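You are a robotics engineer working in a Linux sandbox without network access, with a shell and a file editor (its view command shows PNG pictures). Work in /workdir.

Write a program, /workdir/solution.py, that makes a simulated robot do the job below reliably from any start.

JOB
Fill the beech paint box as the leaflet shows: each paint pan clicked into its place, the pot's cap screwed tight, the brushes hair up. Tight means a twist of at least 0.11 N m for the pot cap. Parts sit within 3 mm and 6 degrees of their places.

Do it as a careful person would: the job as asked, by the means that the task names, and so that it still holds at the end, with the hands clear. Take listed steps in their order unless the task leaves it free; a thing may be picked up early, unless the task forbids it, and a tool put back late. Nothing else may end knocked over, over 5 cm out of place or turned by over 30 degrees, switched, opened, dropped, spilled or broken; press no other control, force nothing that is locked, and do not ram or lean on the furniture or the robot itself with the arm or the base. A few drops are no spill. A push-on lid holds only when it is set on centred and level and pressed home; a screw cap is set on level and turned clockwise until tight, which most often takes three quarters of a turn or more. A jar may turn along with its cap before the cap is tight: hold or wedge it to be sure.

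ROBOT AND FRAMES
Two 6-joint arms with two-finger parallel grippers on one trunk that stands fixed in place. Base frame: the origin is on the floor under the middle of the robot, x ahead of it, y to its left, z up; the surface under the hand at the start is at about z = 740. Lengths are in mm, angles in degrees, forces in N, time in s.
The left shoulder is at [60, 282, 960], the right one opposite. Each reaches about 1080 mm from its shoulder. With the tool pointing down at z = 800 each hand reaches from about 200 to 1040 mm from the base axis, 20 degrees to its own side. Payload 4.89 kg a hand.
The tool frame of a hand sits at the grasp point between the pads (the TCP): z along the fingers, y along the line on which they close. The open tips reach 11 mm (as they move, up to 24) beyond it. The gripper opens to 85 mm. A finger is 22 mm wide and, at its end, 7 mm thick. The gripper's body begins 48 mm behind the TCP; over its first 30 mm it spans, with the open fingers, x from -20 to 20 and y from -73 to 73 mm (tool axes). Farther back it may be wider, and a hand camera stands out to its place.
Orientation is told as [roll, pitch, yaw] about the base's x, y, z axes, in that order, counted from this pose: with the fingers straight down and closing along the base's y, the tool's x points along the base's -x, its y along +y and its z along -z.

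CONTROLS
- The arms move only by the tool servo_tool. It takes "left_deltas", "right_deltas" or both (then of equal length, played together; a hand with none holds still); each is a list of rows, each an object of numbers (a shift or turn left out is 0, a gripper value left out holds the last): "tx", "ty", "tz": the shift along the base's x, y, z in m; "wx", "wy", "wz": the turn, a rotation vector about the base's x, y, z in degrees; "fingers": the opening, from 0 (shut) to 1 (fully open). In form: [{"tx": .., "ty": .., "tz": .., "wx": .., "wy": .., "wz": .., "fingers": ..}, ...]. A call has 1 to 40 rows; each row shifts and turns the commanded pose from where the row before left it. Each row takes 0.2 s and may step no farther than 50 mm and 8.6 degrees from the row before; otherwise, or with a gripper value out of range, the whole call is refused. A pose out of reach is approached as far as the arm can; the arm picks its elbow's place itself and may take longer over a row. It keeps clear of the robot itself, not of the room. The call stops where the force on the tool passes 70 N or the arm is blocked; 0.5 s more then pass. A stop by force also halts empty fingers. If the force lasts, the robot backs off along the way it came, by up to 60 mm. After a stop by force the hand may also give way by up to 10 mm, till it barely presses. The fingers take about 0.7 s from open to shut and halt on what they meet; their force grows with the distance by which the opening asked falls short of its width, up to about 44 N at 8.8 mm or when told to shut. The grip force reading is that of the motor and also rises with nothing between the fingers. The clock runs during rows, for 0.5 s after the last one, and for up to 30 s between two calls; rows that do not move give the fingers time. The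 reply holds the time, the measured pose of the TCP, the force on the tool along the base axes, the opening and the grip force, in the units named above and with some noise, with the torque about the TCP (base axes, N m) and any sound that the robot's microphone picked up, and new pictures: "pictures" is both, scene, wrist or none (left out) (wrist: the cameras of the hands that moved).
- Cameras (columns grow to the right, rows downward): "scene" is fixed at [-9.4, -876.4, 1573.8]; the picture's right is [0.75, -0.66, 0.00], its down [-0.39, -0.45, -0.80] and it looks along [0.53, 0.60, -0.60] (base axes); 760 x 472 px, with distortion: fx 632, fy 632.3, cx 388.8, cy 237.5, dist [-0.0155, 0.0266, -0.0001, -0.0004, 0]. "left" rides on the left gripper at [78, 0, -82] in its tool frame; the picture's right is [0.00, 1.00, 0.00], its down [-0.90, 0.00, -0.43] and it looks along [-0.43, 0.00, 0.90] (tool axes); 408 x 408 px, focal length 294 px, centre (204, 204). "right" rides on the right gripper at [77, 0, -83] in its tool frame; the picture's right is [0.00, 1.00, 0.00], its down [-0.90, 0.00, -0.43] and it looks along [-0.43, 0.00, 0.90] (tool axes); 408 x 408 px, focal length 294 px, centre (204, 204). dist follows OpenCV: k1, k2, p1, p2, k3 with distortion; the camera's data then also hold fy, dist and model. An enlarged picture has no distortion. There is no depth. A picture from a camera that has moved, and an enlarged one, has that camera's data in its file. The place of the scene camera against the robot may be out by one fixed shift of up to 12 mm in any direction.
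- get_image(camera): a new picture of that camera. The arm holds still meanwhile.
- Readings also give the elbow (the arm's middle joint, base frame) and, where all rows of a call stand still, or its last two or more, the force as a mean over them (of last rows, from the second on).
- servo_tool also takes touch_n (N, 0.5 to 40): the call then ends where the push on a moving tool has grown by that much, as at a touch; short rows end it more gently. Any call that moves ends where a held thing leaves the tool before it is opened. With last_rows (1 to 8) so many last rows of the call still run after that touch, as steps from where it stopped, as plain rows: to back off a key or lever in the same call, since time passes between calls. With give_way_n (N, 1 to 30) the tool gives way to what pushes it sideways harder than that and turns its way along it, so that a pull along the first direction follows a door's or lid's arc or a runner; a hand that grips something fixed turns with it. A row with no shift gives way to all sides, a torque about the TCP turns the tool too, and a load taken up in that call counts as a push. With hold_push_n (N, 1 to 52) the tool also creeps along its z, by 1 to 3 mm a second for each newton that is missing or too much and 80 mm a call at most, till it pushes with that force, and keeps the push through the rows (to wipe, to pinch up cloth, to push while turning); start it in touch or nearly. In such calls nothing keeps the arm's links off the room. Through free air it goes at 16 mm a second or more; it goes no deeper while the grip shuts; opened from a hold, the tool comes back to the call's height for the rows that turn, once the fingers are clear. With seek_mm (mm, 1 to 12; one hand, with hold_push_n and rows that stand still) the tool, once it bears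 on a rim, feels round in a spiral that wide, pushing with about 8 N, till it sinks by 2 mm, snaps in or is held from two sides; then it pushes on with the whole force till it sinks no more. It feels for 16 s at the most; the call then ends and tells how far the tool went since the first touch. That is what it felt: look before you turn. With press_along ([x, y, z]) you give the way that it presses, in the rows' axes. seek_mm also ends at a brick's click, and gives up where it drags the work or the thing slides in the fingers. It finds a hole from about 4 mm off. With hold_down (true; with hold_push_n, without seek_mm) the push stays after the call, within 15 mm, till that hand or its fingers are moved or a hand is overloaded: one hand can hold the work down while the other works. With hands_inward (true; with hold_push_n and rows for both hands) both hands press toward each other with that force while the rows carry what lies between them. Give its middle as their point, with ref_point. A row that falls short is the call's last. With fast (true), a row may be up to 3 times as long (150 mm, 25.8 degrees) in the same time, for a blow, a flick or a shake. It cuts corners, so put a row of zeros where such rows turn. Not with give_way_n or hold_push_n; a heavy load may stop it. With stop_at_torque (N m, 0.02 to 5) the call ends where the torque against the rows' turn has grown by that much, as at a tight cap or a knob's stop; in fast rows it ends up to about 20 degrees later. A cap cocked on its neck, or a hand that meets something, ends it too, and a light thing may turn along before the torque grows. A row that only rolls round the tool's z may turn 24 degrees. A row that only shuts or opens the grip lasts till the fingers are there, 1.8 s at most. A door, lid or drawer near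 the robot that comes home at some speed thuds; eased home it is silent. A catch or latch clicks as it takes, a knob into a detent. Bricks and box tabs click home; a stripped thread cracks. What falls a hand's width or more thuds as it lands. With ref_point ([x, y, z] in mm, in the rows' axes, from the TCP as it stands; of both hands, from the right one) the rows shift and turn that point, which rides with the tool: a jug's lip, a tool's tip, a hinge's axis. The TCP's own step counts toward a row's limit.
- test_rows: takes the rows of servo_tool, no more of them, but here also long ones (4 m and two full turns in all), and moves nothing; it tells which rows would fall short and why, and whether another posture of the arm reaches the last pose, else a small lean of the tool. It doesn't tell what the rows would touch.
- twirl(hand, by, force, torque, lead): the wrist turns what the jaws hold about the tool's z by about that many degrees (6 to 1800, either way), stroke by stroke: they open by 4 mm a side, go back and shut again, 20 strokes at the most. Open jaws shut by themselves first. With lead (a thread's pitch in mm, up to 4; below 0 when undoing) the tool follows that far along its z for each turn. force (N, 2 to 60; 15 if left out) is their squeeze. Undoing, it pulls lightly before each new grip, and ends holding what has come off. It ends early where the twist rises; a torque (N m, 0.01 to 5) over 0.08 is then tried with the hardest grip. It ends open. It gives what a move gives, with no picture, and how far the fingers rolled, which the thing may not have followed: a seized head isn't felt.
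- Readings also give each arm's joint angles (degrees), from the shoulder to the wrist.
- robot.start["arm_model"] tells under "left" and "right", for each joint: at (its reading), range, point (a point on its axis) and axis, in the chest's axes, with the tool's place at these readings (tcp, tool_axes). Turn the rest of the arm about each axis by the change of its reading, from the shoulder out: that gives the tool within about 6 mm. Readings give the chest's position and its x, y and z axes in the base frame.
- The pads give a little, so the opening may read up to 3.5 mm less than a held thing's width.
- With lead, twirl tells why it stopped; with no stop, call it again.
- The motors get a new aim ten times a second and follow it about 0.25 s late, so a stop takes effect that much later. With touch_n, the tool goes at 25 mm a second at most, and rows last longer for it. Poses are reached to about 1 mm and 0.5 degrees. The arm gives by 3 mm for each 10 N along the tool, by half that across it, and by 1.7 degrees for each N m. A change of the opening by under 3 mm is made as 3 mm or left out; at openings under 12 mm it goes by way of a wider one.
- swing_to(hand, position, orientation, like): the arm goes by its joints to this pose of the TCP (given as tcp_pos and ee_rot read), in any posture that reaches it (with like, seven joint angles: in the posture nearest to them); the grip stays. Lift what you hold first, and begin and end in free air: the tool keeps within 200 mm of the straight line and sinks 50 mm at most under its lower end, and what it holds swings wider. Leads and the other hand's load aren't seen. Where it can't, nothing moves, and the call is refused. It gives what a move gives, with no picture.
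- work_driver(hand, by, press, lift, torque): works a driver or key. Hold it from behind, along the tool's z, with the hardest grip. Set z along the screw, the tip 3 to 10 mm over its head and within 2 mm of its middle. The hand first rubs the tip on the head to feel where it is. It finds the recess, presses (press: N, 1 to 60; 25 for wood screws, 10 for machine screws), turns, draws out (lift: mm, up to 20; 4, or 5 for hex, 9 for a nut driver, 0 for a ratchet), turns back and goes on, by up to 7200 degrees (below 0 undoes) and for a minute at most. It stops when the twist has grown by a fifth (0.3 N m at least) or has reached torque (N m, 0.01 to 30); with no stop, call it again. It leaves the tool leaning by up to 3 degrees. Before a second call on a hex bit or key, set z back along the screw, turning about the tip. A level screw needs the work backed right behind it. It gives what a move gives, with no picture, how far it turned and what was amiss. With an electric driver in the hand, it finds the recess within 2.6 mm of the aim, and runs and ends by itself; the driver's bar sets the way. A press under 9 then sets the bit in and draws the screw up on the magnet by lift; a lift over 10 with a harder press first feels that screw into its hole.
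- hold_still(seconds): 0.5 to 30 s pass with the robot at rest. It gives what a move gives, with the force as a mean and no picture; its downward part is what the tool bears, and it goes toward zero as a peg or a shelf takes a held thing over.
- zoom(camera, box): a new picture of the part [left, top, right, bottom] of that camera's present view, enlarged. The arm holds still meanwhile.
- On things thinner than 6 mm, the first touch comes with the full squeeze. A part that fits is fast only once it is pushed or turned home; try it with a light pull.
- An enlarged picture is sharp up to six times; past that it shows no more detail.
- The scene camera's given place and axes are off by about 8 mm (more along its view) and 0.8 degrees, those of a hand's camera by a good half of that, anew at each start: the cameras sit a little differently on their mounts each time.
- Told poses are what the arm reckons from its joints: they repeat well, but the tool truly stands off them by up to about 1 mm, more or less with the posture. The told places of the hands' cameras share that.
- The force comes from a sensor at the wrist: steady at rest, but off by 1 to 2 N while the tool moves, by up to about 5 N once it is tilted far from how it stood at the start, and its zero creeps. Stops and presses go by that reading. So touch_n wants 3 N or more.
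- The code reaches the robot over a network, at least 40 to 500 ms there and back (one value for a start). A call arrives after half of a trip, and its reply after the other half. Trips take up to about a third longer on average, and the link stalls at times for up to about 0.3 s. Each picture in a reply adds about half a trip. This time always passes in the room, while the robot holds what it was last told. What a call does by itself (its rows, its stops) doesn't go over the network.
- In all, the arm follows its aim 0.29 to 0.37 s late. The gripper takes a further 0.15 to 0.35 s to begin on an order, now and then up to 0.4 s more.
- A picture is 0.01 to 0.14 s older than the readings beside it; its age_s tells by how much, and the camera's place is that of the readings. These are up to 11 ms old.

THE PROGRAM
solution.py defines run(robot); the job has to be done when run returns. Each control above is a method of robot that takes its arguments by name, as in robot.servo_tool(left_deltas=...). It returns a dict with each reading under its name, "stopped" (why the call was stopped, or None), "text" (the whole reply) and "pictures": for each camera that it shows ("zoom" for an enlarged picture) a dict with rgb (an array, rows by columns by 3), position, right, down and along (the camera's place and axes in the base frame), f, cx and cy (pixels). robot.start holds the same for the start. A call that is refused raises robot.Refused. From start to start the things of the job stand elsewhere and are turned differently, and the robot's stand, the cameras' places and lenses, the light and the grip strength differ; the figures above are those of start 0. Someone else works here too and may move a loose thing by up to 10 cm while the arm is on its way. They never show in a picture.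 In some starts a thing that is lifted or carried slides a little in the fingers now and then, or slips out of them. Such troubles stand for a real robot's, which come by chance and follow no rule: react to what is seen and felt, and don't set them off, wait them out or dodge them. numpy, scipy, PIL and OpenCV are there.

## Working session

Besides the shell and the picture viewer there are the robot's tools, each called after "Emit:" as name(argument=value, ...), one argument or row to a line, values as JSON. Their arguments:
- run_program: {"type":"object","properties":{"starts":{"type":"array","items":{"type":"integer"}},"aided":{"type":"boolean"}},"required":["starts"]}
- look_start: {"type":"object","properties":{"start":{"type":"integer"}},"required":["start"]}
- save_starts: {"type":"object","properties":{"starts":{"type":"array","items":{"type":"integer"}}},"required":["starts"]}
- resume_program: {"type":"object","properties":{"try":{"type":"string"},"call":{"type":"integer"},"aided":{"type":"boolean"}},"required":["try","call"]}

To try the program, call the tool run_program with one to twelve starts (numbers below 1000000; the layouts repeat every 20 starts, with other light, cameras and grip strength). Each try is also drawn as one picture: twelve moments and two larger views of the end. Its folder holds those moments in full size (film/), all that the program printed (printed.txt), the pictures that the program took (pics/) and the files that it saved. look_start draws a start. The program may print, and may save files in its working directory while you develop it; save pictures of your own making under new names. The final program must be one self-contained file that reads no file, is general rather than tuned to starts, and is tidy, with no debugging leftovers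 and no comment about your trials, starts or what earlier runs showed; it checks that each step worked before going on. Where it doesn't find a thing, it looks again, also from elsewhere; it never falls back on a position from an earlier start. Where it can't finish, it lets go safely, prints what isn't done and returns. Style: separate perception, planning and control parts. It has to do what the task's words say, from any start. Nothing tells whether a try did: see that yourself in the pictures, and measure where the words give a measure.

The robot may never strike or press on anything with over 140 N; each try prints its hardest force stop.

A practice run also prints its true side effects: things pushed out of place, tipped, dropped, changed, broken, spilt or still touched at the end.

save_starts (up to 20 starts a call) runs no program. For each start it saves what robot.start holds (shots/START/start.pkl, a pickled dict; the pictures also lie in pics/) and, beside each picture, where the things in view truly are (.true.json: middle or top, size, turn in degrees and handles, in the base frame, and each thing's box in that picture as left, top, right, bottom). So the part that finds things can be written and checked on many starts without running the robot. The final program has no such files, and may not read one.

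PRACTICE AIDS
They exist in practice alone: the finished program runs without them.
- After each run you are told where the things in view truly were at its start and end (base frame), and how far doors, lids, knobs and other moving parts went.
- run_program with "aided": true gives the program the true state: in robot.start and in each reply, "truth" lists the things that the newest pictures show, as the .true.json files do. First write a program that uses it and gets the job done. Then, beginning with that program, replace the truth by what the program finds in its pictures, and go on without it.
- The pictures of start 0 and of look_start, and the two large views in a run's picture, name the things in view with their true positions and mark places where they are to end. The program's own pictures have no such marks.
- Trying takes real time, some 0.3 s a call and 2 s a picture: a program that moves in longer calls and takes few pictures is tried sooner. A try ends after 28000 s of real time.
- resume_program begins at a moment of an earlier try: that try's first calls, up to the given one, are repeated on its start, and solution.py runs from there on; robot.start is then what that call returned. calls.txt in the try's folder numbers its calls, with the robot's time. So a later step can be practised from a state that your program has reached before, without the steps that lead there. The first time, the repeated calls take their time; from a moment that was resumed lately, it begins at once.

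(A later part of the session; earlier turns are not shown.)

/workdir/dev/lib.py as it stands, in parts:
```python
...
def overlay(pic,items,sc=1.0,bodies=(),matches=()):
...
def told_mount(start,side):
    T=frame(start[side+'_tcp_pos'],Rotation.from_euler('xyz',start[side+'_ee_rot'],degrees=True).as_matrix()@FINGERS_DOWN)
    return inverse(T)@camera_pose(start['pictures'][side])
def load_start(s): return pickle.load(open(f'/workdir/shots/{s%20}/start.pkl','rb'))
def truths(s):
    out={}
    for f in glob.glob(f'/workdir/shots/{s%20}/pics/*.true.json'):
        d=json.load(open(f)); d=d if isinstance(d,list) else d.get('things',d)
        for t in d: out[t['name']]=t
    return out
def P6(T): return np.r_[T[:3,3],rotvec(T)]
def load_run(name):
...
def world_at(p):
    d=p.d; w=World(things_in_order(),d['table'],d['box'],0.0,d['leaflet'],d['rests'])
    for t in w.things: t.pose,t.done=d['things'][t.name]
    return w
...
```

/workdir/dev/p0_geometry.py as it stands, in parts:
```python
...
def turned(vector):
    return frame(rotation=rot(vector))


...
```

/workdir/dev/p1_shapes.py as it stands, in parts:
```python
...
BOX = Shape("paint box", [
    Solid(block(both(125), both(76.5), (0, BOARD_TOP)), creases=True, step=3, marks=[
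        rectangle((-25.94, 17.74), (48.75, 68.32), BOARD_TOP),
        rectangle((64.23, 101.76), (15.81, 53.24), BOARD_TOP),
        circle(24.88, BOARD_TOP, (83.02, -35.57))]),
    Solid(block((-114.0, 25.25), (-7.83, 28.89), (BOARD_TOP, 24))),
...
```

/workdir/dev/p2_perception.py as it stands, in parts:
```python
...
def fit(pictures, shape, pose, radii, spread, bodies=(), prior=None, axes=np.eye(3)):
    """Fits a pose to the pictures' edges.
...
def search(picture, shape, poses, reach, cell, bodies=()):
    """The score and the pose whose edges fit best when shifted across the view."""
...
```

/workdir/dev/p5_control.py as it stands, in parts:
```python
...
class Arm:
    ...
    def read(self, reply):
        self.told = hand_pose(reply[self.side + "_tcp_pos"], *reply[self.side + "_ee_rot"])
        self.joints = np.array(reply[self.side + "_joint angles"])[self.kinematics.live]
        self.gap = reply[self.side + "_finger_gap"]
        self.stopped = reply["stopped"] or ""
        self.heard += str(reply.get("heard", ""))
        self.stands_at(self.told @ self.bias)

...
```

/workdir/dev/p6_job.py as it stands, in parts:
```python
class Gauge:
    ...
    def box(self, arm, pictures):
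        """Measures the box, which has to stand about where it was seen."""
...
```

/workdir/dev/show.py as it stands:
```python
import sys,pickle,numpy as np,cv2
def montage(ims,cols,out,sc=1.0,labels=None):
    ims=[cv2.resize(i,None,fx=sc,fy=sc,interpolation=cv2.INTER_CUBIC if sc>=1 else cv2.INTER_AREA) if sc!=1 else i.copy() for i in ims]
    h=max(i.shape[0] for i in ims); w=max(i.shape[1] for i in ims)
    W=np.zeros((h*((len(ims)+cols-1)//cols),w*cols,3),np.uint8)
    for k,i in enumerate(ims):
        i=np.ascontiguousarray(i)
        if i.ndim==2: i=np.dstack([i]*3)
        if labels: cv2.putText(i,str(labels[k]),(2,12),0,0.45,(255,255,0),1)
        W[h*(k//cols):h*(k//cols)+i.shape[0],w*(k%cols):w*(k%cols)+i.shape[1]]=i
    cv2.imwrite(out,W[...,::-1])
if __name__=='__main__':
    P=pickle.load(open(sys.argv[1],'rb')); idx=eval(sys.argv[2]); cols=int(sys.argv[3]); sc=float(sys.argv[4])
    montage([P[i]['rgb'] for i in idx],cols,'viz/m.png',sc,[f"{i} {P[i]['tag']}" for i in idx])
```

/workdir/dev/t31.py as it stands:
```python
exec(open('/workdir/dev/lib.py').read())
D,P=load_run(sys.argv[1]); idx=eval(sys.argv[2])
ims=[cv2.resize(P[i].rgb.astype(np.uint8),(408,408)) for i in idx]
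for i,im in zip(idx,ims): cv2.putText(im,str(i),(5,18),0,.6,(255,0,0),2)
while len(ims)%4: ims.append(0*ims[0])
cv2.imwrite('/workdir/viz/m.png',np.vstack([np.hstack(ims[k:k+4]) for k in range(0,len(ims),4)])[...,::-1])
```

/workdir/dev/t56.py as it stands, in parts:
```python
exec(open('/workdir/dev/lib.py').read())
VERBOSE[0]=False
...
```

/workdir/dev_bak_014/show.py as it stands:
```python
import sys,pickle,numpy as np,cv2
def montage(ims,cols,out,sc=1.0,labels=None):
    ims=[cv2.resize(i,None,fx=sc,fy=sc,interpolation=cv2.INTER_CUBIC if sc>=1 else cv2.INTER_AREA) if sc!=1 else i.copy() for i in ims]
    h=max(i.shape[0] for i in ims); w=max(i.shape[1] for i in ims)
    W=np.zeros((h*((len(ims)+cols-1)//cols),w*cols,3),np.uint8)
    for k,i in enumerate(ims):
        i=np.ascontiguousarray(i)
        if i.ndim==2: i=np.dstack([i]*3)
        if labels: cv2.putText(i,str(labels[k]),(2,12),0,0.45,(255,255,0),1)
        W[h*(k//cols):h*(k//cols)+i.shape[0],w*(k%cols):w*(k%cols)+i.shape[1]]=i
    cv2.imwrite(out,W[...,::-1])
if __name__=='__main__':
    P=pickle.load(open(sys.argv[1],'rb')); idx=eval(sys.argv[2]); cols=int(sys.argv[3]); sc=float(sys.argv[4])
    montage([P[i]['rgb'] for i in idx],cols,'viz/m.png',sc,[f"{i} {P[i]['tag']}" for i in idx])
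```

Emit:
run_program(
  starts=[7,8,9,11,16,17,18,19],
  aided=true,
)

```text
start 7: the program ran to its end; ended at 895 s after 571 calls; force stops 0; side effects: none; picture: runs/022_start7/film.png
truly, at the start (base frame, mm): beech paint box middle [464.0, 70.0, 763.0], turned -5.0 degrees; red paintbrush middle [565.0, -165.0, 756.0], turned 160.0 degrees; green paintbrush middle [612.0, -178.0, 756.0], turned -15.0 degrees; mixing dish middle [650.0, 31.0, 748.0], turned 140.0 degrees; square water pot middle [462.0, -216.0, 762.0], turned 37.0 degrees; block eraser middle [676.0, -154.0, 748.0], turned -60.0 degrees; yellow paint pan middle [541.0, 501.0, 745.0], turned 126.0 degrees; orange paint pan middle [379.0, 305.0, 745.0], turned -1.0 degrees; red paint pan middle [623.0, 341.0, 745.0], turned 74.0 degrees; pink paint pan middle [626.0, 467.0, 745.0], turned 30.0 degrees; purple paint pan middle [638.0, 610.0, 745.0], turned 167.0 degrees; blue paint pan middle [596.0, 253.0, 745.0], turned 10.0 degrees; teal paint pan middle [700.0, 244.0, 745.0], turned -14.0 degrees; green paint pan middle [425.0, 463.0, 745.0], turned -126.0 degrees; beige paint pan middle [483.0, 375.0, 745.0], turned 124.0 degrees; brown paint pan middle [506.0, 566.0, 745.0], turned -114.0 degrees
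truly, at the end (base frame, mm): beech paint box middle [464.0, 70.0, 763.0], turned -5.0 degrees; red paintbrush middle [367.0, 139.0, 829.0], turned -173.0 degrees; green paintbrush middle [409.0, 135.0, 828.0], turned -117.0 degrees; mixing dish middle [543.0, 27.0, 763.0], turned 121.0 degrees; square water pot middle [550.0, 98.0, 770.0], turned 84.0 degrees; block eraser middle [465.0, 129.0, 763.0], turned -6.0 degrees; yellow paint pan middle [364.0, 90.0, 766.0], turned 175.0 degrees; orange paint pan middle [387.0, 88.0, 766.0], turned -5.0 degrees; red paint pan middle [409.0, 86.0, 766.0], turned -5.0 degrees; pink paint pan middle [432.0, 84.0, 766.0], turned -5.0 degrees; purple paint pan middle [454.0, 82.0, 766.0], turned 174.0 degrees; blue paint pan middle [477.0, 80.0, 766.0], turned -5.0 degrees; teal paint pan middle [359.0, 35.0, 766.0], turned -6.0 degrees; green paint pan middle [382.0, 33.0, 766.0], turned 175.0 degrees; beige paint pan middle [404.0, 31.0, 766.0], turned -5.0 degrees; brown paint pan middle [427.0, 29.0, 766.0], turned 175.0 degrees
The paint box is filled.
cpu 77.382341144 clock 895.0 pics 270

start 8: the program ran to its end; ended at 939 s after 584 calls; force stops 0; side effects: none; picture: runs/022_start8/film.png
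truly, at the start (base frame, mm): beech paint box middle [487.0, -84.0, 763.0], turned -91.0 degrees; red paintbrush middle [589.0, -330.0, 756.0], turned -178.0 degrees; green paintbrush middle [638.0, -325.0, 756.0], turned 6.0 degrees; mixing dish middle [698.0, -228.0, 748.0], turned -5.0 degrees; square water pot middle [481.0, -325.0, 762.0], turned 21.0 degrees; block eraser middle [694.0, -309.0, 748.0], turned 169.0 degrees; yellow paint pan middle [643.0, 153.0, 745.0], turned -16.0 degrees; orange paint pan middle [496.0, 174.0, 745.0], turned -170.0 degrees; red paint pan middle [633.0, 250.0, 745.0], turned 160.0 degrees; pink paint pan middle [686.0, 113.0, 745.0], turned 172.0 degrees; purple paint pan middle [693.0, 52.0, 745.0], turned 43.0 degrees; blue paint pan middle [441.0, 338.0, 745.0], turned 180.0 degrees; teal paint pan middle [557.0, 124.0, 745.0], turned 143.0 degrees; green paint pan middle [708.0, 371.0, 745.0], turned 30.0 degrees; beige paint pan middle [463.0, 118.0, 745.0], turned -43.0 degrees; brown paint pan middle [617.0, 42.0, 745.0], turned 134.0 degrees
truly, at the end (base frame, mm): beech paint box middle [486.0, -84.0, 763.0], turned -92.0 degrees; mixing dish middle [449.0, -166.0, 763.0], turned 23.0 degrees; square water pot middle [518.0, -168.0, 770.0], turned -1.0 degrees; block eraser middle [544.0, -82.0, 763.0], turned -92.0 degrees; yellow paint pan middle [499.0, 17.0, 766.0], turned -92.0 degrees; orange paint pan middle [498.0, -6.0, 766.0], turned 88.0 degrees; red paint pan middle [498.0, -29.0, 766.0], turned 89.0 degrees; pink paint pan middle [497.0, -51.0, 766.0], turned 89.0 degrees; purple paint pan middle [497.0, -74.0, 766.0], turned 88.0 degrees; blue paint pan middle [496.0, -97.0, 766.0], turned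 89.0 degrees; green paint pan middle [443.0, -5.0, 766.0], turned -91.0 degrees; beige paint pan middle [443.0, -27.0, 766.0], turned -92.0 degrees; brown paint pan middle [442.0, -50.0, 766.0], turned 88.0 degrees; grey paint pan middle [442.0, -73.0, 766.0], turned 88.0 degrees; black paint pan middle [441.0, -95.0, 766.0], turned -92.0 degrees; pot cap middle [518.0, -168.0, 789.0], turned 14.0 degrees
The brown pan: the fingers did not get hold of it.
The pot: it does not sit in its place.
The paint box is filled.
cpu 91.916364309 clock 938.5 pics 270

start 9: the program ran to its end; ended at 804 s after 596 calls; force stops 0; side effects: none; picture: runs/022_start9/film.png
truly, at the start (base frame, mm): beech paint box middle [668.0, 106.0, 763.0], turned -18.0 degrees; red paintbrush middle [715.0, -122.0, 756.0], turned 165.0 degrees; green paintbrush middle [763.0, -132.0, 756.0], turned -11.0 degrees; mixing dish middle [575.0, -85.0, 748.0], turned 133.0 degrees; square water pot middle [469.0, -278.0, 762.0], turned 125.0 degrees; block eraser middle [565.0, -168.0, 748.0], turned -38.0 degrees; yellow paint pan middle [586.0, 487.0, 745.0], turned 51.0 degrees; orange paint pan middle [720.0, 415.0, 745.0], turned 137.0 degrees; red paint pan middle [530.0, 258.0, 745.0], turned 100.0 degrees; pink paint pan middle [681.0, 328.0, 745.0], turned -173.0 degrees; purple paint pan middle [665.0, 600.0, 745.0], turned 89.0 degrees; blue paint pan middle [789.0, 261.0, 745.0], turned 6.0 degrees; teal paint pan middle [654.0, 253.0, 745.0], turned 103.0 degrees; green paint pan middle [551.0, 332.0, 745.0], turned -120.0 degrees; beige paint pan middle [641.0, 497.0, 745.0], turned 51.0 degrees; brown paint pan middle [888.0, 388.0, 745.0], turned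 28.0 degrees
truly, at the end (base frame, mm): beech paint box middle [669.0, 108.0, 763.0], turned -18.0 degrees; red paintbrush middle [590.0, 197.0, 829.0], turned -7.0 degrees; green paintbrush middle [631.0, 183.0, 828.0], turned 131.0 degrees; mixing dish middle [737.0, 49.0, 763.0], turned 149.0 degrees; square water pot middle [759.0, 115.0, 770.0], turned 160.0 degrees; block eraser middle [684.0, 165.0, 763.0], turned -18.0 degrees; yellow paint pan middle [577.0, 150.0, 766.0], turned -18.0 degrees; orange paint pan middle [598.0, 143.0, 766.0], turned 162.0 degrees; red paint pan middle [620.0, 135.0, 766.0], turned 162.0 degrees; pink paint pan middle [641.0, 128.0, 766.0], turned 162.0 degrees; purple paint pan middle [663.0, 121.0, 766.0], turned 162.0 degrees; blue paint pan middle [685.0, 114.0, 766.0], turned -18.0 degrees; teal paint pan middle [560.0, 98.0, 766.0], turned 162.0 degrees; green paint pan middle [581.0, 90.0, 766.0], turned 162.0 degrees; beige paint pan middle [603.0, 83.0, 766.0], turned -18.0 degrees; brown paint pan middle [624.0, 76.0, 766.0], turned -18.0 degrees
The purple pan: it slipped out of the fingers.
The paint box is filled.
cpu 81.397439031 clock 803.8 pics 267

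start 11: the program ran to its end; ended at 3460 s after 1817 calls; force stops 0; side effects: none; picture: runs/022_start11/film.png
truly, at the start (base frame, mm): beech paint box middle [603.0, 132.0, 763.0], turned -84.0 degrees; red paintbrush middle [563.0, -161.0, 756.0], turned 155.0 degrees; green paintbrush middle [608.0, -178.0, 756.0], turned -21.0 degrees; mixing dish middle [463.0, 40.0, 748.0], turned 10.0 degrees; square water pot middle [480.0, -47.0, 762.0], turned 147.0 degrees; block eraser middle [817.0, -128.0, 748.0], turned 95.0 degrees; yellow paint pan middle [549.0, 578.0, 745.0], turned -137.0 degrees; orange paint pan middle [770.0, 571.0, 745.0], turned -135.0 degrees; red paint pan middle [511.0, 466.0, 745.0], turned 59.0 degrees; pink paint pan middle [398.0, 89.0, 745.0], turned -163.0 degrees; purple paint pan middle [492.0, 302.0, 745.0], turned 63.0 degrees; blue paint pan middle [353.0, 462.0, 745.0], turned 136.0 degrees; teal paint pan middle [611.0, 458.0, 745.0], turned 70.0 degrees; green paint pan middle [642.0, 306.0, 745.0], turned 88.0 degrees; beige paint pan middle [739.0, 508.0, 745.0], turned 116.0 degrees; brown paint pan middle [582.0, 390.0, 745.0], turned 90.0 degrees
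truly, at the end (base frame, mm): beech paint box middle [652.0, 123.0, 763.0], turned -84.0 degrees; red paintbrush middle [700.0, 233.0, 829.0], turned -72.0 degrees; green paintbrush middle [705.0, 190.0, 828.0], turned 56.0 degrees; mixing dish middle [625.0, 38.0, 763.0], turned -14.0 degrees; square water pot middle [695.0, 45.0, 770.0], turned -174.0 degrees; block eraser middle [500.0, 59.0, 761.0], turned 180.0 degrees; yellow paint pan middle [652.0, 225.0, 766.0], turned 96.0 degrees; orange paint pan middle [654.0, 202.0, 766.0], turned -84.0 degrees; red paint pan middle [656.0, 180.0, 766.0], turned 96.0 degrees; pink paint pan middle [659.0, 157.0, 766.0], turned -84.0 degrees; purple paint pan middle [661.0, 135.0, 766.0], turned 96.0 degrees; blue paint pan middle [664.0, 112.0, 766.0], turned 96.0 degrees; teal paint pan middle [597.0, 219.0, 766.0], turned 96.0 degrees; green paint pan middle [599.0, 197.0, 766.0], turned 96.0 degrees; beige paint pan middle [602.0, 174.0, 766.0], turned 96.0 degrees; brown paint pan middle [604.0, 151.0, 766.0], turned 96.0 degrees
The dish: it slid in the fingers.
The pot: it does not go in.
The cap: it does not sit in its place.
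The red brush: it slid in the fingers.
The red brush: it slid in the fingers.
The red brush: it slid in the fingers.
The red brush: the fingers did not get hold of it.
The red brush: the fingers did not get hold of it.
The red brush: the fingers did not get hold of it.
The red brush: the fingers did not get hold of it.
The red brush: the fingers did not get hold of it.
The red brush: the fingers did not get hold of it.
The red brush: the fingers did not get hold of it.
The green brush: it slid in the fingers.
The green brush: it slid in the fingers.
The green brush: it slid in the fingers.
The green brush: it slipped out of the fingers.
The green brush: it slid in the fingers.
The green brush: it slid in the fingers.
The green brush: the fingers did not get hold of it.
Not done: eraser
cpu 893.122475724 clock 3460.4 pics 688

start 16: the program ran to its end; ended at 1107 s after 650 calls; force stops 0; side effects: none; picture: runs/022_start16/film.png
truly, at the start (base frame, mm): beech paint box middle [624.0, 149.0, 763.0], turned -94.0 degrees; red paintbrush middle [652.0, -135.0, 756.0], turned -178.0 degrees; green paintbrush middle [701.0, -130.0, 756.0], turned 6.0 degrees; mixing dish middle [422.0, -102.0, 748.0], turned 60.0 degrees; square water pot middle [764.0, -104.0, 762.0], turned -106.0 degrees; block eraser middle [644.0, -317.0, 748.0], turned -54.0 degrees; yellow paint pan middle [638.0, 337.0, 745.0], turned -104.0 degrees; orange paint pan middle [565.0, 382.0, 745.0], turned 81.0 degrees; red paint pan middle [571.0, 335.0, 745.0], turned 17.0 degrees; pink paint pan middle [750.0, 164.0, 745.0], turned -114.0 degrees; purple paint pan middle [612.0, 530.0, 745.0], turned 123.0 degrees; blue paint pan middle [763.0, 371.0, 745.0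], turned -8.0 degrees; teal paint pan middle [464.0, 173.0, 745.0], turned -7.0 degrees; green paint pan middle [649.0, 399.0, 745.0], turned -136.0 degrees; beige paint pan middle [515.0, 331.0, 745.0], turned 94.0 degrees; brown paint pan middle [696.0, 536.0, 745.0], turned 31.0 degrees
truly, at the end (base frame, mm): beech paint box middle [625.0, 150.0, 763.0], turned -94.0 degrees; red paintbrush middle [691.0, 249.0, 829.0], turned 97.0 degrees; green paintbrush middle [689.0, 206.0, 828.0], turned 136.0 degrees; mixing dish middle [584.0, 70.0, 763.0], turned 20.0 degrees; square water pot middle [654.0, 65.0, 770.0], turned -95.0 degrees; block eraser middle [684.0, 151.0, 763.0], turned -93.0 degrees; yellow paint pan middle [642.0, 251.0, 766.0], turned -94.0 degrees; orange paint pan middle [641.0, 228.0, 766.0], turned 86.0 degrees; red paint pan middle [639.0, 205.0, 766.0], turned 86.0 degrees; pink paint pan middle [638.0, 183.0, 766.0], turned -94.0 degrees; purple paint pan middle [637.0, 160.0, 766.0], turned 87.0 degrees; blue paint pan middle [635.0, 137.0, 766.0], turned -94.0 degrees; teal paint pan middle [588.0, 254.0, 766.0], turned 86.0 degrees; green paint pan middle [586.0, 231.0, 766.0], turned -94.0 degrees; beige paint pan middle [585.0, 209.0, 766.0], turned 86.0 degrees; brown paint pan middle [583.0, 186.0, 766.0], turned 86.0 degrees
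The cap: it slid in the fingers.
The green brush: it slid in the fingers.
The green brush: it slid in the fingers.
The paint box is filled.
cpu 93.393254616 clock 1106.6 pics 293

start 17: the program ran to its end; ended at 1410 s after 1190 calls; force stops 0; side effects: none; picture: runs/022_start17/film.png
truly, at the start (base frame, mm): beech paint box middle [408.0, -40.0, 763.0], turned -82.0 degrees; red paintbrush middle [568.0, -313.0, 756.0], turned -171.0 degrees; green paintbrush middle [615.0, -302.0, 756.0], turned 14.0 degrees; mixing dish middle [408.0, -417.0, 748.0], turned -1.0 degrees; square water pot middle [551.0, -202.0, 762.0], turned -45.0 degrees; block eraser middle [483.0, -379.0, 748.0], turned 104.0 degrees; yellow paint pan middle [457.0, 377.0, 745.0], turned -68.0 degrees; orange paint pan middle [619.0, 66.0, 745.0], turned 104.0 degrees; red paint pan middle [643.0, 283.0, 745.0], turned 44.0 degrees; pink paint pan middle [689.0, 52.0, 745.0], turned 69.0 degrees; purple paint pan middle [517.0, 149.0, 745.0], turned -7.0 degrees; blue paint pan middle [321.0, 190.0, 745.0], turned 55.0 degrees; teal paint pan middle [713.0, 449.0, 745.0], turned 50.0 degrees; green paint pan middle [523.0, 247.0, 745.0], turned -46.0 degrees; beige paint pan middle [466.0, 249.0, 745.0], turned -137.0 degrees; brown paint pan middle [560.0, -17.0, 745.0], turned -154.0 degrees
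truly, at the end (base frame, mm): beech paint box middle [408.0, -40.0, 763.0], turned -82.0 degrees; red paintbrush middle [568.0, -313.0, 756.0], turned -171.0 degrees; green paintbrush middle [615.0, -302.0, 756.0], turned 14.0 degrees; mixing dish middle [408.0, -417.0, 748.0], turned -1.0 degrees; square water pot middle [551.0, -202.0, 762.0], turned -45.0 degrees; block eraser middle [483.0, -379.0, 748.0], turned 104.0 degrees; yellow paint pan middle [457.0, 377.0, 745.0], turned -68.0 degrees; orange paint pan middle [619.0, 66.0, 745.0], turned 104.0 degrees; red paint pan middle [643.0, 283.0, 745.0], turned 44.0 degrees; pink paint pan middle [689.0, 52.0, 745.0], turned 69.0 degrees; purple paint pan middle [517.0, 149.0, 745.0], turned -7.0 degrees; blue paint pan middle [321.0, 190.0, 745.0], turned 55.0 degrees; teal paint pan middle [713.0, 449.0, 745.0], turned 50.0 degrees; green paint pan middle [523.0, 247.0, 745.0], turned -46.0 degrees; beige paint pan middle [466.0, 249.0, 745.0], turned -137.0 degrees; brown paint pan middle [560.0, -17.0, 745.0], turned -154.0 degrees
Trying again, as the paint box is not to be seen.
Trying again, as the paint box is not to be seen.
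Trying again, as the paint box is not to be seen.
Trying again, as the paint box is not to be seen.
Trying again, as the paint box is not to be seen.
Trying again, as the paint box is not to be seen.
Trying again, as the paint box is not to be seen.
Trying again, as the paint box is not to be seen.
Stopped, as the paint box is not to be seen.
Not done: yellow pan, orange pan, red pan, pink pan, purple pan, blue pan, teal pan, green pan, beige pan, brown pan, grey pan, black pan, eraser, dish, pot, cap, red brush, green brush
cpu 55.335336857 clock 1409.6 pics 726

start 18: the program ran to its end; ended at 1195 s after 668 calls; force stops 0; side effects: none; picture: runs/022_start18/film.png
truly, at the start (base frame, mm): beech paint box middle [637.0, 30.0, 763.0], turned -90.0 degrees; red paintbrush middle [680.0, -199.0, 756.0], turned -171.0 degrees; green paintbrush middle [728.0, -188.0, 756.0], turned 14.0 degrees; mixing dish middle [475.0, -112.0, 748.0], turned -12.0 degrees; square water pot middle [551.0, -361.0, 762.0], turned 13.0 degrees; block eraser middle [817.0, -263.0, 748.0], turned -2.0 degrees; yellow paint pan middle [458.0, 153.0, 745.0], turned 161.0 degrees; orange paint pan middle [565.0, 341.0, 745.0], turned 112.0 degrees; red paint pan middle [724.0, 327.0, 745.0], turned 34.0 degrees; pink paint pan middle [758.0, 36.0, 745.0], turned 79.0 degrees; purple paint pan middle [525.0, 204.0, 745.0], turned -126.0 degrees; blue paint pan middle [473.0, 276.0, 745.0], turned -75.0 degrees; teal paint pan middle [507.0, 67.0, 745.0], turned -5.0 degrees; green paint pan middle [435.0, 211.0, 745.0], turned 111.0 degrees; beige paint pan middle [649.0, 327.0, 745.0], turned 30.0 degrees; brown paint pan middle [499.0, 140.0, 745.0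], turned -176.0 degrees
truly, at the end (base frame, mm): beech paint box middle [637.0, 27.0, 763.0], turned -91.0 degrees; red paintbrush middle [698.0, 129.0, 829.0], turned -60.0 degrees; green paintbrush middle [697.0, 86.0, 828.0], turned 117.0 degrees; mixing dish middle [601.0, -55.0, 763.0], turned -17.0 degrees; square water pot middle [670.0, -56.0, 770.0], turned -2.0 degrees; block eraser middle [696.0, 31.0, 763.0], turned -91.0 degrees; yellow paint pan middle [649.0, 128.0, 766.0], turned 89.0 degrees; orange paint pan middle [648.0, 105.0, 766.0], turned 89.0 degrees; red paint pan middle [648.0, 83.0, 766.0], turned 89.0 degrees; pink paint pan middle [648.0, 60.0, 766.0], turned 89.0 degrees; purple paint pan middle [647.0, 37.0, 766.0], turned -91.0 degrees; blue paint pan middle [647.0, 14.0, 766.0], turned -91.0 degrees; teal paint pan middle [594.0, 129.0, 766.0], turned 89.0 degrees; green paint pan middle [593.0, 106.0, 766.0], turned 89.0 degrees; beige paint pan middle [593.0, 83.0, 766.0], turned 89.0 degrees; brown paint pan middle [593.0, 61.0, 766.0], turned 89.0 degrees
The teal pan: it slipped out of the fingers.
The green pan: it is not where it was.
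The eraser: it slid in the fingers.
The pot: it slid in the fingers.
The cap: it slid in the fingers.
The cap: it does not sit in its place.
The paint box is filled.
cpu 113.02800047 clock 1195.0 pics 297

start 19: the program ran to its end; ended at 897 s after 595 calls; force stops 0; side effects: none; picture: runs/022_start19/film.png
truly, at the start (base frame, mm): beech paint box middle [516.0, 160.0, 763.0], turned -41.0 degrees; red paintbrush middle [656.0, -177.0, 756.0], turned -178.0 degrees; green paintbrush middle [704.0, -172.0, 756.0], turned 6.0 degrees; mixing dish middle [827.0, -171.0, 748.0], turned -48.0 degrees; square water pot middle [654.0, -61.0, 762.0], turned 111.0 degrees; block eraser middle [478.0, -27.0, 748.0], turned 4.0 degrees; yellow paint pan middle [498.0, 436.0, 745.0], turned 7.0 degrees; orange paint pan middle [815.0, 386.0, 745.0], turned 120.0 degrees; red paint pan middle [681.0, 505.0, 745.0], turned -160.0 degrees; pink paint pan middle [739.0, 354.0, 745.0], turned 2.0 degrees; purple paint pan middle [750.0, 249.0, 745.0], turned 142.0 degrees; blue paint pan middle [802.0, 159.0, 745.0], turned 4.0 degrees; teal paint pan middle [620.0, 568.0, 745.0], turned -116.0 degrees; green paint pan middle [572.0, 433.0, 745.0], turned -6.0 degrees; beige paint pan middle [694.0, 303.0, 745.0], turned -107.0 degrees; brown paint pan middle [712.0, 120.0, 745.0], turned 9.0 degrees
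truly, at the end (base frame, mm): beech paint box middle [514.0, 162.0, 763.0], turned -42.0 degrees; mixing dish middle [552.0, 80.0, 763.0], turned -8.0 degrees; square water pot middle [599.0, 132.0, 770.0], turned 137.0 degrees; block eraser middle [550.0, 209.0, 763.0], turned -42.0 degrees; yellow paint pan middle [446.0, 238.0, 766.0], turned -42.0 degrees; orange paint pan middle [463.0, 223.0, 766.0], turned 138.0 degrees; red paint pan middle [480.0, 207.0, 766.0], turned 138.0 degrees; pink paint pan middle [497.0, 192.0, 766.0], turned -42.0 degrees; purple paint pan middle [514.0, 177.0, 766.0], turned 138.0 degrees; blue paint pan middle [531.0, 162.0, 766.0], turned -42.0 degrees; teal paint pan middle [410.0, 197.0, 766.0], turned 138.0 degrees; green paint pan middle [426.0, 182.0, 766.0], turned -42.0 degrees; brown paint pan middle [460.0, 151.0, 766.0], turned -42.0 degrees; grey paint pan middle [477.0, 136.0, 766.0], turned 138.0 degrees; black paint pan middle [494.0, 121.0, 766.0], turned 138.0 degrees; pot cap middle [599.0, 132.0, 789.0], turned 18.0 degrees
The green pan: it slipped out of the fingers.
The red brush: the box is not where it was.
The paint box is filled.
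cpu 77.376894004 clock 896.7 pics 273
```

```bash
cd /workdir; head -30 runs/022_start17/log.txt | cut -c1-200;  OMP_NUM_THREADS=1 python3 dev/t31.py 022_start17 "[0,1,2,3,4,5,6,7,8,9,10,11]"
```

```text
[29s p8] find_box 0.47 [404. -38. 740.   0.   0. -85.]
[29s p8] find_leaflet 0.66 [752. -46. 740.   0.   0.  -1.]
[36s p11] view_box 0.32 [ 9.33  8.65  9.49  1.63 -0.57  4.5 ]
[40s p14] view_box 0.5 [13.33  1.85  5.89 -3.47 -0.22  2.99]
[43s p17] view_box 0.36 [ 5.08  2.09  8.12  0.59 -0.76  3.75]
[46s p20] view_box 0.39 [ 0.71  6.3   0.62 -0.08  0.25  2.73]
[50s p23] view_box 0.37 [1.78 4.88 5.66 0.51 0.34 3.05]
[76s p31] find_box 0.47 [404. -38. 740.   0.   0. -85.]
[83s p34] view_box 0.44 [11.67  8.99  4.97  0.24  1.32  3.47]
[85s p37] view_box 0.31 [ 9.71  8.85  9.2   1.66 -0.44  4.53]
[89s p40] view_box 0.51 [13.63  1.84  5.71 -3.54 -0.09  2.97]
[93s p43] view_box 0.45 [ 7.75 -0.24 11.13  3.23 -1.25  2.87]
[96s p46] view_box 0.3 [ 6.84 -4.97  3.52  1.01  0.39  4.09]
[101s p49] view_box 0.29 [ 0.55  5.17  4.44  2.53 -0.98  2.29]
[125s p57] find_box 0.51 [396. -38. 740.   0.   0. -80.]
[133s p60] view_box 0.36 [16.12 10.28  1.14 -1.79 -1.61 -1.91]
[136s p63] view_box 0.5 [ 9.8  15.97 15.24  0.29  1.69 -1.96]
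[140s p66] view_box 0.27 [15.78  9.63  3.58 -0.4  -0.28  0.14]
[143s p69] view_box 0.44 [ 8.32  2.9   7.85 -2.07 -1.99 -1.3 ]
[146s p72] view_box 0.78 [ 0.92  0.58 11.79  0.23  0.59 -2.12]
[151s p75] view_box 0.25 [ 5.87 17.2  -2.16  1.43 -0.56 -2.12]
[154s p78] view_box 0.54 [ 2.94 13.49  9.8   3.51  0.72 -1.92]
[176s p86] find_box 0.51 [396. -38. 740.   0.   0. -80.]
[183s p89] view_box 0.34 [15.95 10.12  0.47 -2.15 -1.32 -2.03]
[186s p92] view_box 0.56 [ 7.88 15.84 16.03  0.19  1.03 -2.08]
[189s p95] view_box 0.37 [14.27  8.67 -1.52 -1.6   0.21 -2.01]
[192s p98] view_box 0.56 [10.19  3.91 11.86 -2.51 -2.81 -1.21]
[196s p101] view_box 0.61 [-0.69 12.65 11.26  2.51  0.4  -1.95]
[220s p109] find_box 0.49 [396. -38. 740.   0.   0. -80.]
[229s p112] view_box 0.26 [15.6  13.43  1.76  0.79 -1.33 -0.43]
```

View /workdir/viz/m.png

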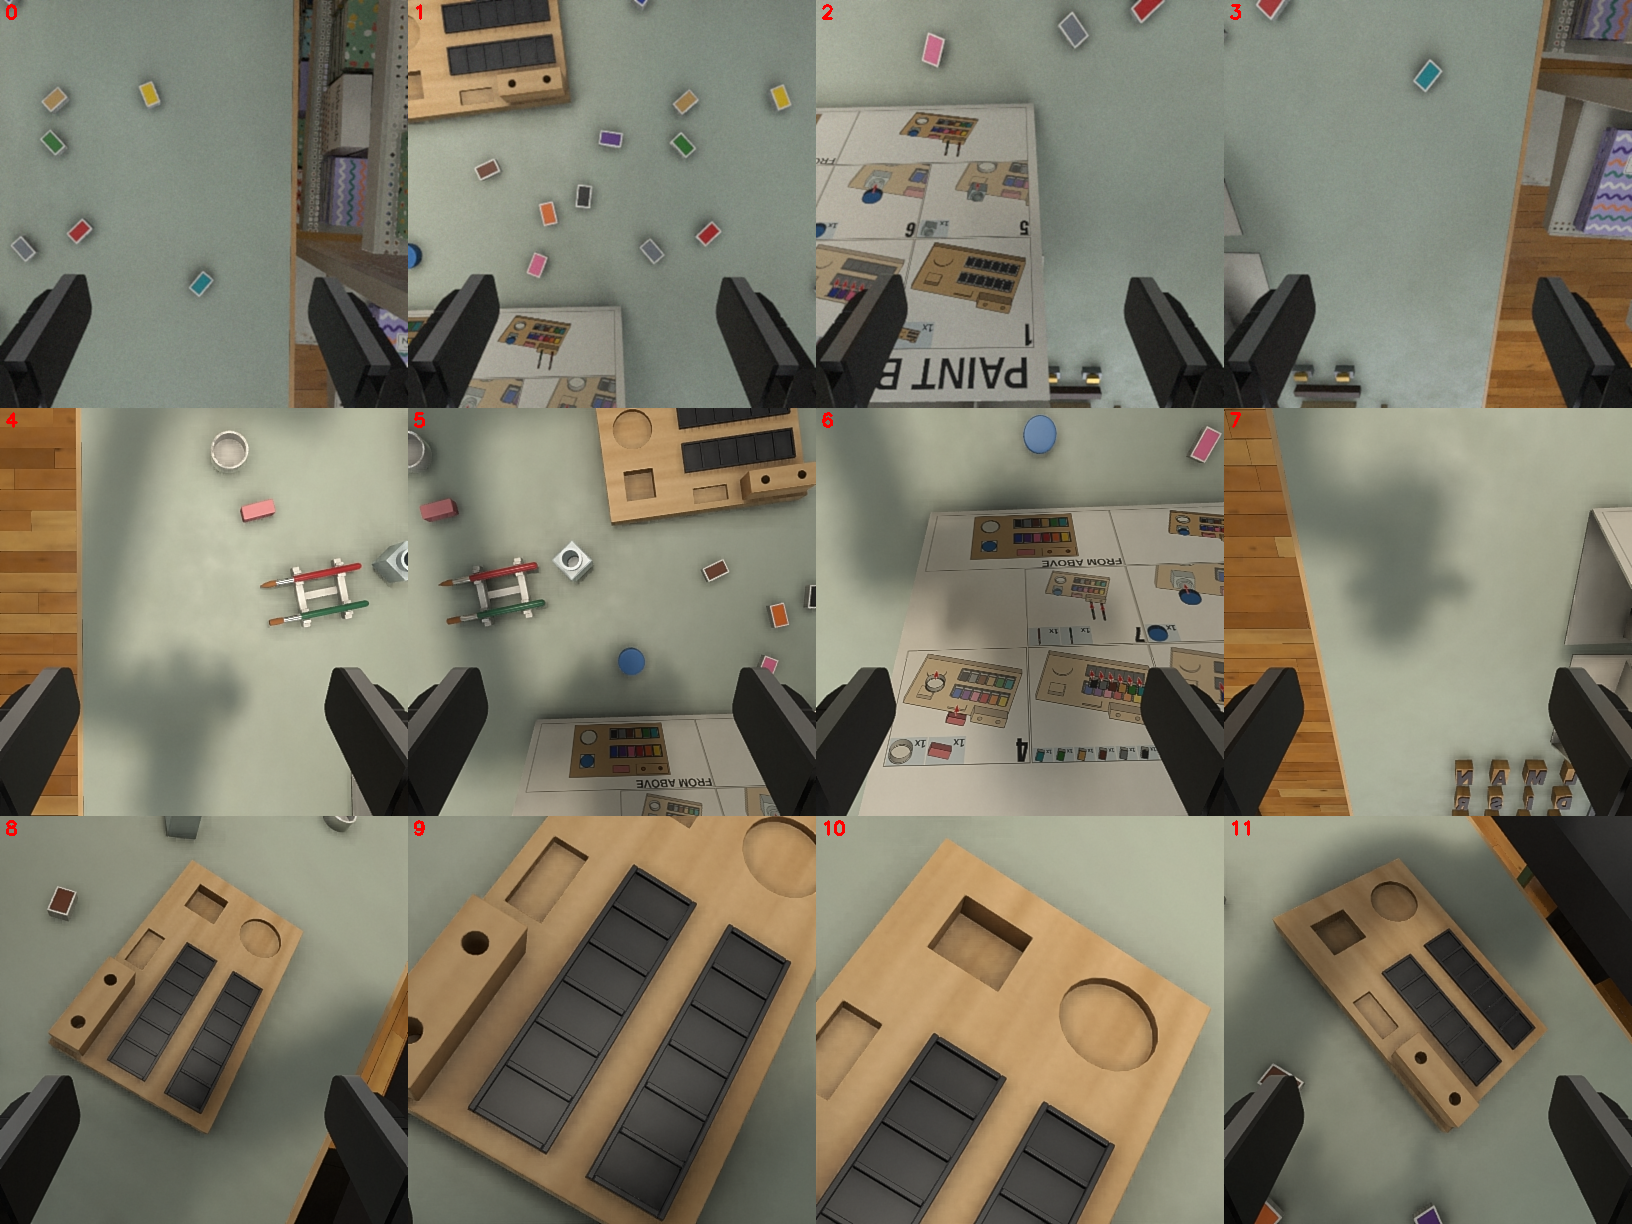

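```bash
cd /workdir; cat > dev/t57.py <<'EOF'
exec(open('/workdir/dev/lib.py').read())
D,P=load_run('022_start17'); print(truths(17)['beech paint box'],truths(16)['beech paint box'])
ims=[]
for i in (8,11,14,69):
    w=world_at(P[i]); wide=P[i]
    poses=[w.box@turned(Z*yaw) for yaw in range(-6,7,2)]; spread=(15,15,5,1,1,4)
    sc,p0=search(wide,BOX,poses,25,2.5); r1=fit([wide],BOX,p0,(5,3,2),spread); r2=fit([P[i],P[i+1],P[i+2]],BOX,r1.pose,(1.5,.8,.5),spread)
    print(sc,P6(p0),P6(r1.pose),r1.support,P6(r2.pose),replace(r2,tolerance=.6).support)
    ims+=[overlay(P[k],[(BOX,r2.pose)],1.) for k in (i,i+1,i+2)]+[overlay(P[i],[(BOX,p0)],1.)]
cv2.imwrite('/workdir/viz/m.png',np.vstack([np.hstack(ims[k:k+4]) for k in range(0,len(ims),4)])[...,::-1])
EOF
OMP_NUM_THREADS=1 python3 dev/t57.py
```

```text
{'name': 'beech paint box', 'centre': [408.0, -40.0, 763.0], 'size': [250.0, 153.0, 46.0], 'yaw': -82.0, 'tilt': 0, 'foot_top_z': [740.0, 786.0]} {'name': 'beech paint box', 'centre': [624.0, 149.0, 763.0], 'size': [250.0, 153.0, 46.0], 'yaw': -94.0, 'tilt': 0, 'foot_top_z': [740.0, 786.0], 'box': [0, 117, 97, 246]}
0.50136745 [413.319 -48.806 744.625   0.      0.    -81.   ] [413.419 -47.088 749.026   0.738  -1.4   -80.528] 0.44096522519021375 [413.431 -46.538 749.491   0.89   -1.655 -80.496] 0.31907768543492415
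0.5344988 [407.448 -51.706 740.494   0.      0.    -81.   ] [406.794 -51.791 744.456  -2.779   2.451 -81.672] 0.5983002692086854 [407.004 -51.122 745.892  -2.95    2.384 -81.985] 0.5025150357913543
0.52581555 [404. -38. 740.   0.   0. -81.] [406.144 -42.08  746.575   0.008  -0.599 -81.106] 0.43039028645348537 [406.524 -42.881 748.115  -0.083  -1.04  -81.247] 0.3642185154809289
0.57910365 [398.183 -44.69  743.603   0.      0.    -82.   ] [396.902 -39.073 751.524   0.739   0.197 -82.152] 0.8390869731524015 [396.736 -38.804 751.792   0.609   0.332 -82.12 ] 0.7814699355360578
```

View /workdir/viz/m.png

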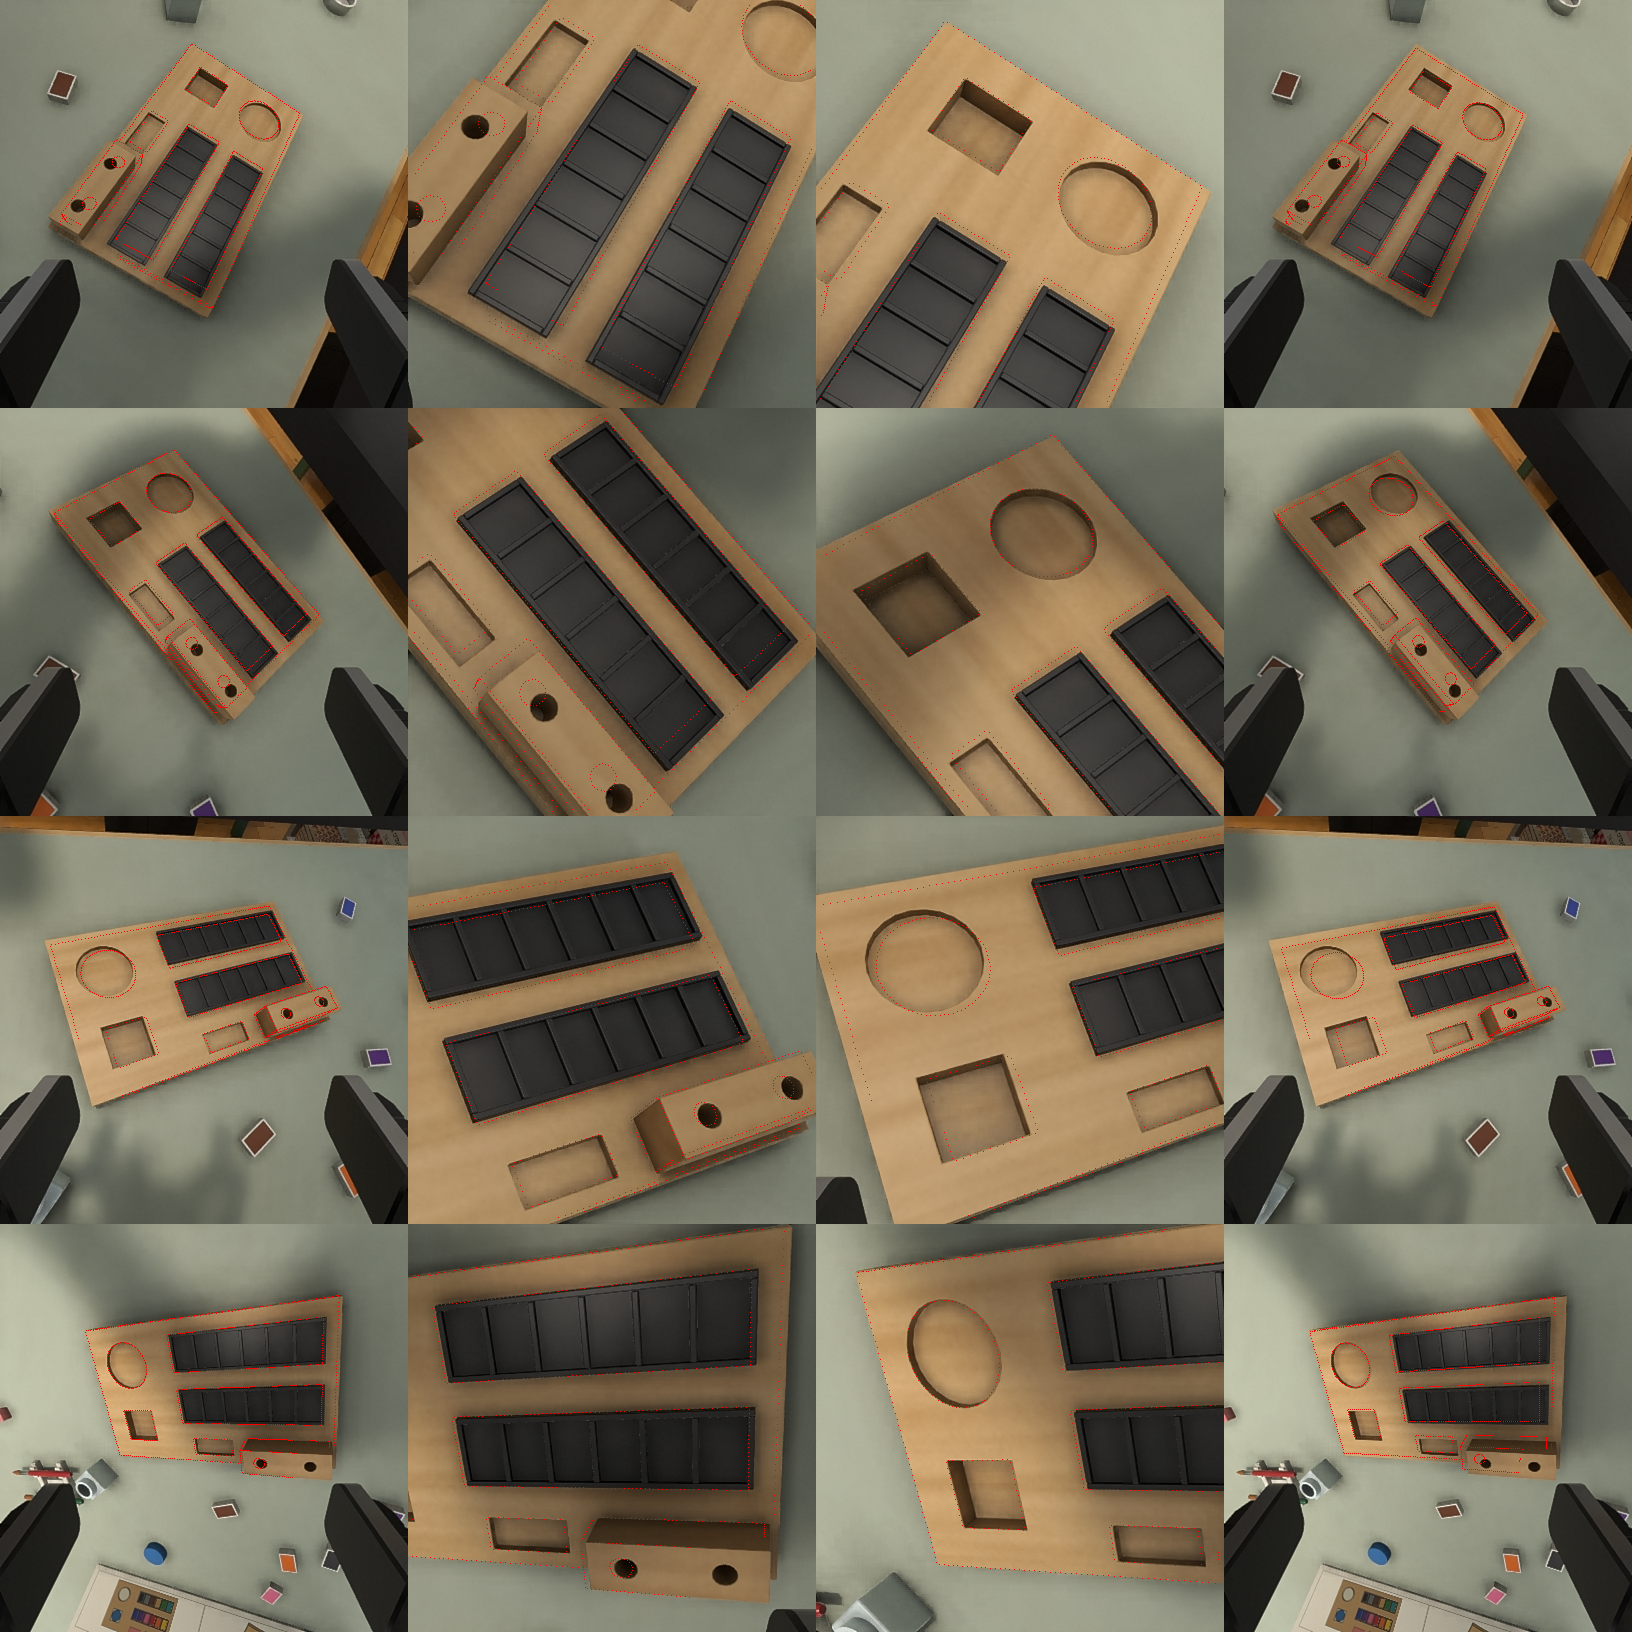

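```bash
cd /workdir; grep -h "^\[.*touched" runs/0{14,15,16,17,18,19,20,21,22}_*/log.txt | sed 's/.*\] \[//; s/\]//' | sort -u | head -60; cat > dev/e.py <<'EOF'
exec(open('/workdir/dev/lib.py').read())
for s in range(20):
    st=load_start(s); print(s,[ (told_mount(st,side)[:3,3].round(1).tolist(), round(st['pictures'][side]['f'],1)) for side in ('left','right')])
EOF
python3 dev/e.py | head -20
```

```text
 0.36 -3.75 -6.05 -0.12  0.04  0.16 middle -0.320405141541221
 0.53  1.17 -2.58 -0.27 -0.08  0.32 middle -0.513821007922708
 0.53  4.54 -5.52 -0.29  0.59  0.03
 0.67  0.38  6.31 -0.34 -0.31  0.45 middle -0.826080057066517
 0.72  1.13  7.66 -0.08 -0.8  -0.11 middle -0.41549054398498814
 0.75  3.5   2.61  0.01  0.16 -0.18 middle 0.20343189255639849
 0.79  0.34  4.65 -0.06  0.16 -0.2  middle 0.29852357730329204
 1.26 -1.28  4.63 -0.33  0.4   0.19 middle -0.27779893957136736
 1.51  1.76 -0.4  -0.18 -0.58  0.21 middle 0.9682009734975527
 1.8  -2.98 -0.73 -0.2   0.34 -0.16 middle -0.6431352505068667
 1.87  3.64  4.99  0.32  0.86 -0.21
 1.87  3.71  5.24  0.33  0.86 -0.19 middle -0.4834035646556551
 2.07  4.99  3.18  0.49 -0.22 -0.09 middle -0.5713297651480784
 2.21  1.96 -4.35  0.07 -0.04  0.08 middle -0.02505936044364876
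 3.53 -0.25 -3.6  -0.36  0.03  0.12
 3.79 -3.89  9.54  0.37  0.03  0.37 middle -0.5933519176051683
 6.35  1.98  4.11 -0.24  0.06 -0.06
-0.12  0.08 -2.29 -0.05  0.01 -0.21 middle -0.5178095645191592
-0.14 -1.91  9.05 -0.21 -0.18  0.31 middle 0.14322381722266897
-0.19  6.37 -3.71  0.08 -0.16  0.26 middle -0.13196713839685795
-0.27 -2.04  8.5  -0.24 -0.3   0.52 middle 0.3097923734479373
-0.4   1.03 -0.08  0.43 -0.3  -0.44 middle -0.03827492872621728
-0.45  1.45 -2.94  0.   -0.23 -0.47 middle 0.15617571331810634
-0.51 -3.06  8.38  0.07 -0.01  0.15 middle 0.10244168578584409
-0.88 -3.31 -0.18  0.36 -0.12  0.08 middle -0.4949472236691242
-0.98  7.13 -3.24  0.61  0.1  -0.52
-0.98 -3.91  5.52 -0.01  0.14 -0.21 middle -0.9821811659247681
-1.01 -4.07  5.64 -0.04  0.15 -0.29
-1.05 -0.15 -4.53 -0.32 -0.2  -0.33 middle -0.11116387665788868
-1.1  -3.03  0.12  0.1  -0.18  0.07 middle 0.1554195412678851
-1.12  7.12 -2.86  0.62  0.12 -0.47 middle -0.26424567381131503
-1.22 -0.14  6.48 -0.27  0.07  0.02 middle -0.2459376251726301
-2.64  0.05  0.91  0.04  0.26 -0.3 
-2.67  0.17  0.5   0.04  0.26 -0.29 middle -0.5210521641601272
-2.72 -0.82  1.08  0.47 -0.04  0.15
-3.47  0.6  -3.85 -0.26 -0.72 -0.35 middle -0.19665412871288598
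-3.49  1.21 -8.73 -0.03 -0.19  0.11 middle -0.051788699704165275
-3.97  1.71 -8.75 -0.39  0.2   0.08 middle 0.6807288690376809
-4.    1.97  9.21 -0.12 -0.71  0.33 middle 0.08787284400705023
-4.87  0.28 -6.89 -0.36  0.1  -0.14 middle -1.0778083404692118
-5.24 -3.69 -3.89  0.04  0.08 -0.03 middle -0.07817356320878532
-5.95 -0.77  0.43 -0.04 -0.55  0.23 middle 0.10376649884164703
0 [([78.1, -0.2, -83.5], 294.3), ([76.4, -0.4, -82.9], 294.3)]
1 [([76.6, -0.6, -83.9], 294.3), ([76.6, -0.1, -82.7], 294.3)]
2 [([77.2, 0.6, -84.0], 294.3), ([77.2, 0.6, -82.8], 294.3)]
3 [([76.6, -0.9, -84.3], 294.3), ([76.8, -0.5, -82.8], 294.3)]
4 [([76.6, -0.2, -84.2], 294.3), ([76.7, -0.2, -82.8], 294.3)]
5 [([76.9, -0.4, -84.1], 294.3), ([77.1, -0.5, -82.9], 294.3)]
6 [([76.9, -0.5, -83.9], 294.3), ([76.5, -0.2, -82.6], 294.3)]
7 [([77.5, 0.3, -84.3], 294.3), ([77.9, -0.1, -82.5], 294.3)]
8 [([77.3, -0.3, -83.9], 294.3), ([77.3, -0.0, -82.5], 294.3)]
9 [([77.4, 0.2, -84.2], 294.3), ([77.2, 0.2, -82.5], 294.3)]
10 [([76.5, -0.1, -84.1], 294.3), ([76.6, -0.3, -83.1], 294.3)]
11 [([76.3, -0.1, -84.1], 294.3), ([76.5, 0.2, -82.8], 294.3)]
12 [([75.9, 0.0, -84.3], 294.3), ([76.2, 0.1, -82.8], 294.3)]
13 [([77.4, 0.2, -84.5], 294.3), ([77.3, 0.0, -82.7], 294.3)]
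14 [([76.5, 0.4, -84.1], 294.3), ([76.7, 0.8, -82.8], 294.3)]
15 [([76.5, -0.3, -84.1], 294.3), ([76.6, -0.2, -82.8], 294.3)]
16 [([76.8, 0.7, -83.9], 294.3), ([76.9, 0.5, -82.7], 294.3)]
17 [([76.6, -0.5, -84.0], 294.3), ([76.6, -0.2, -82.7], 294.3)]
18 [([76.4, -0.4, -84.3], 294.3), ([76.5, -0.3, -82.8], 294.3)]
19 [([76.2, -0.1, -84.3], 294.3), ([76.3, -0.2, -83.1], 294.3)]grep: runs/018_*/log.txt: No such file or directory
```

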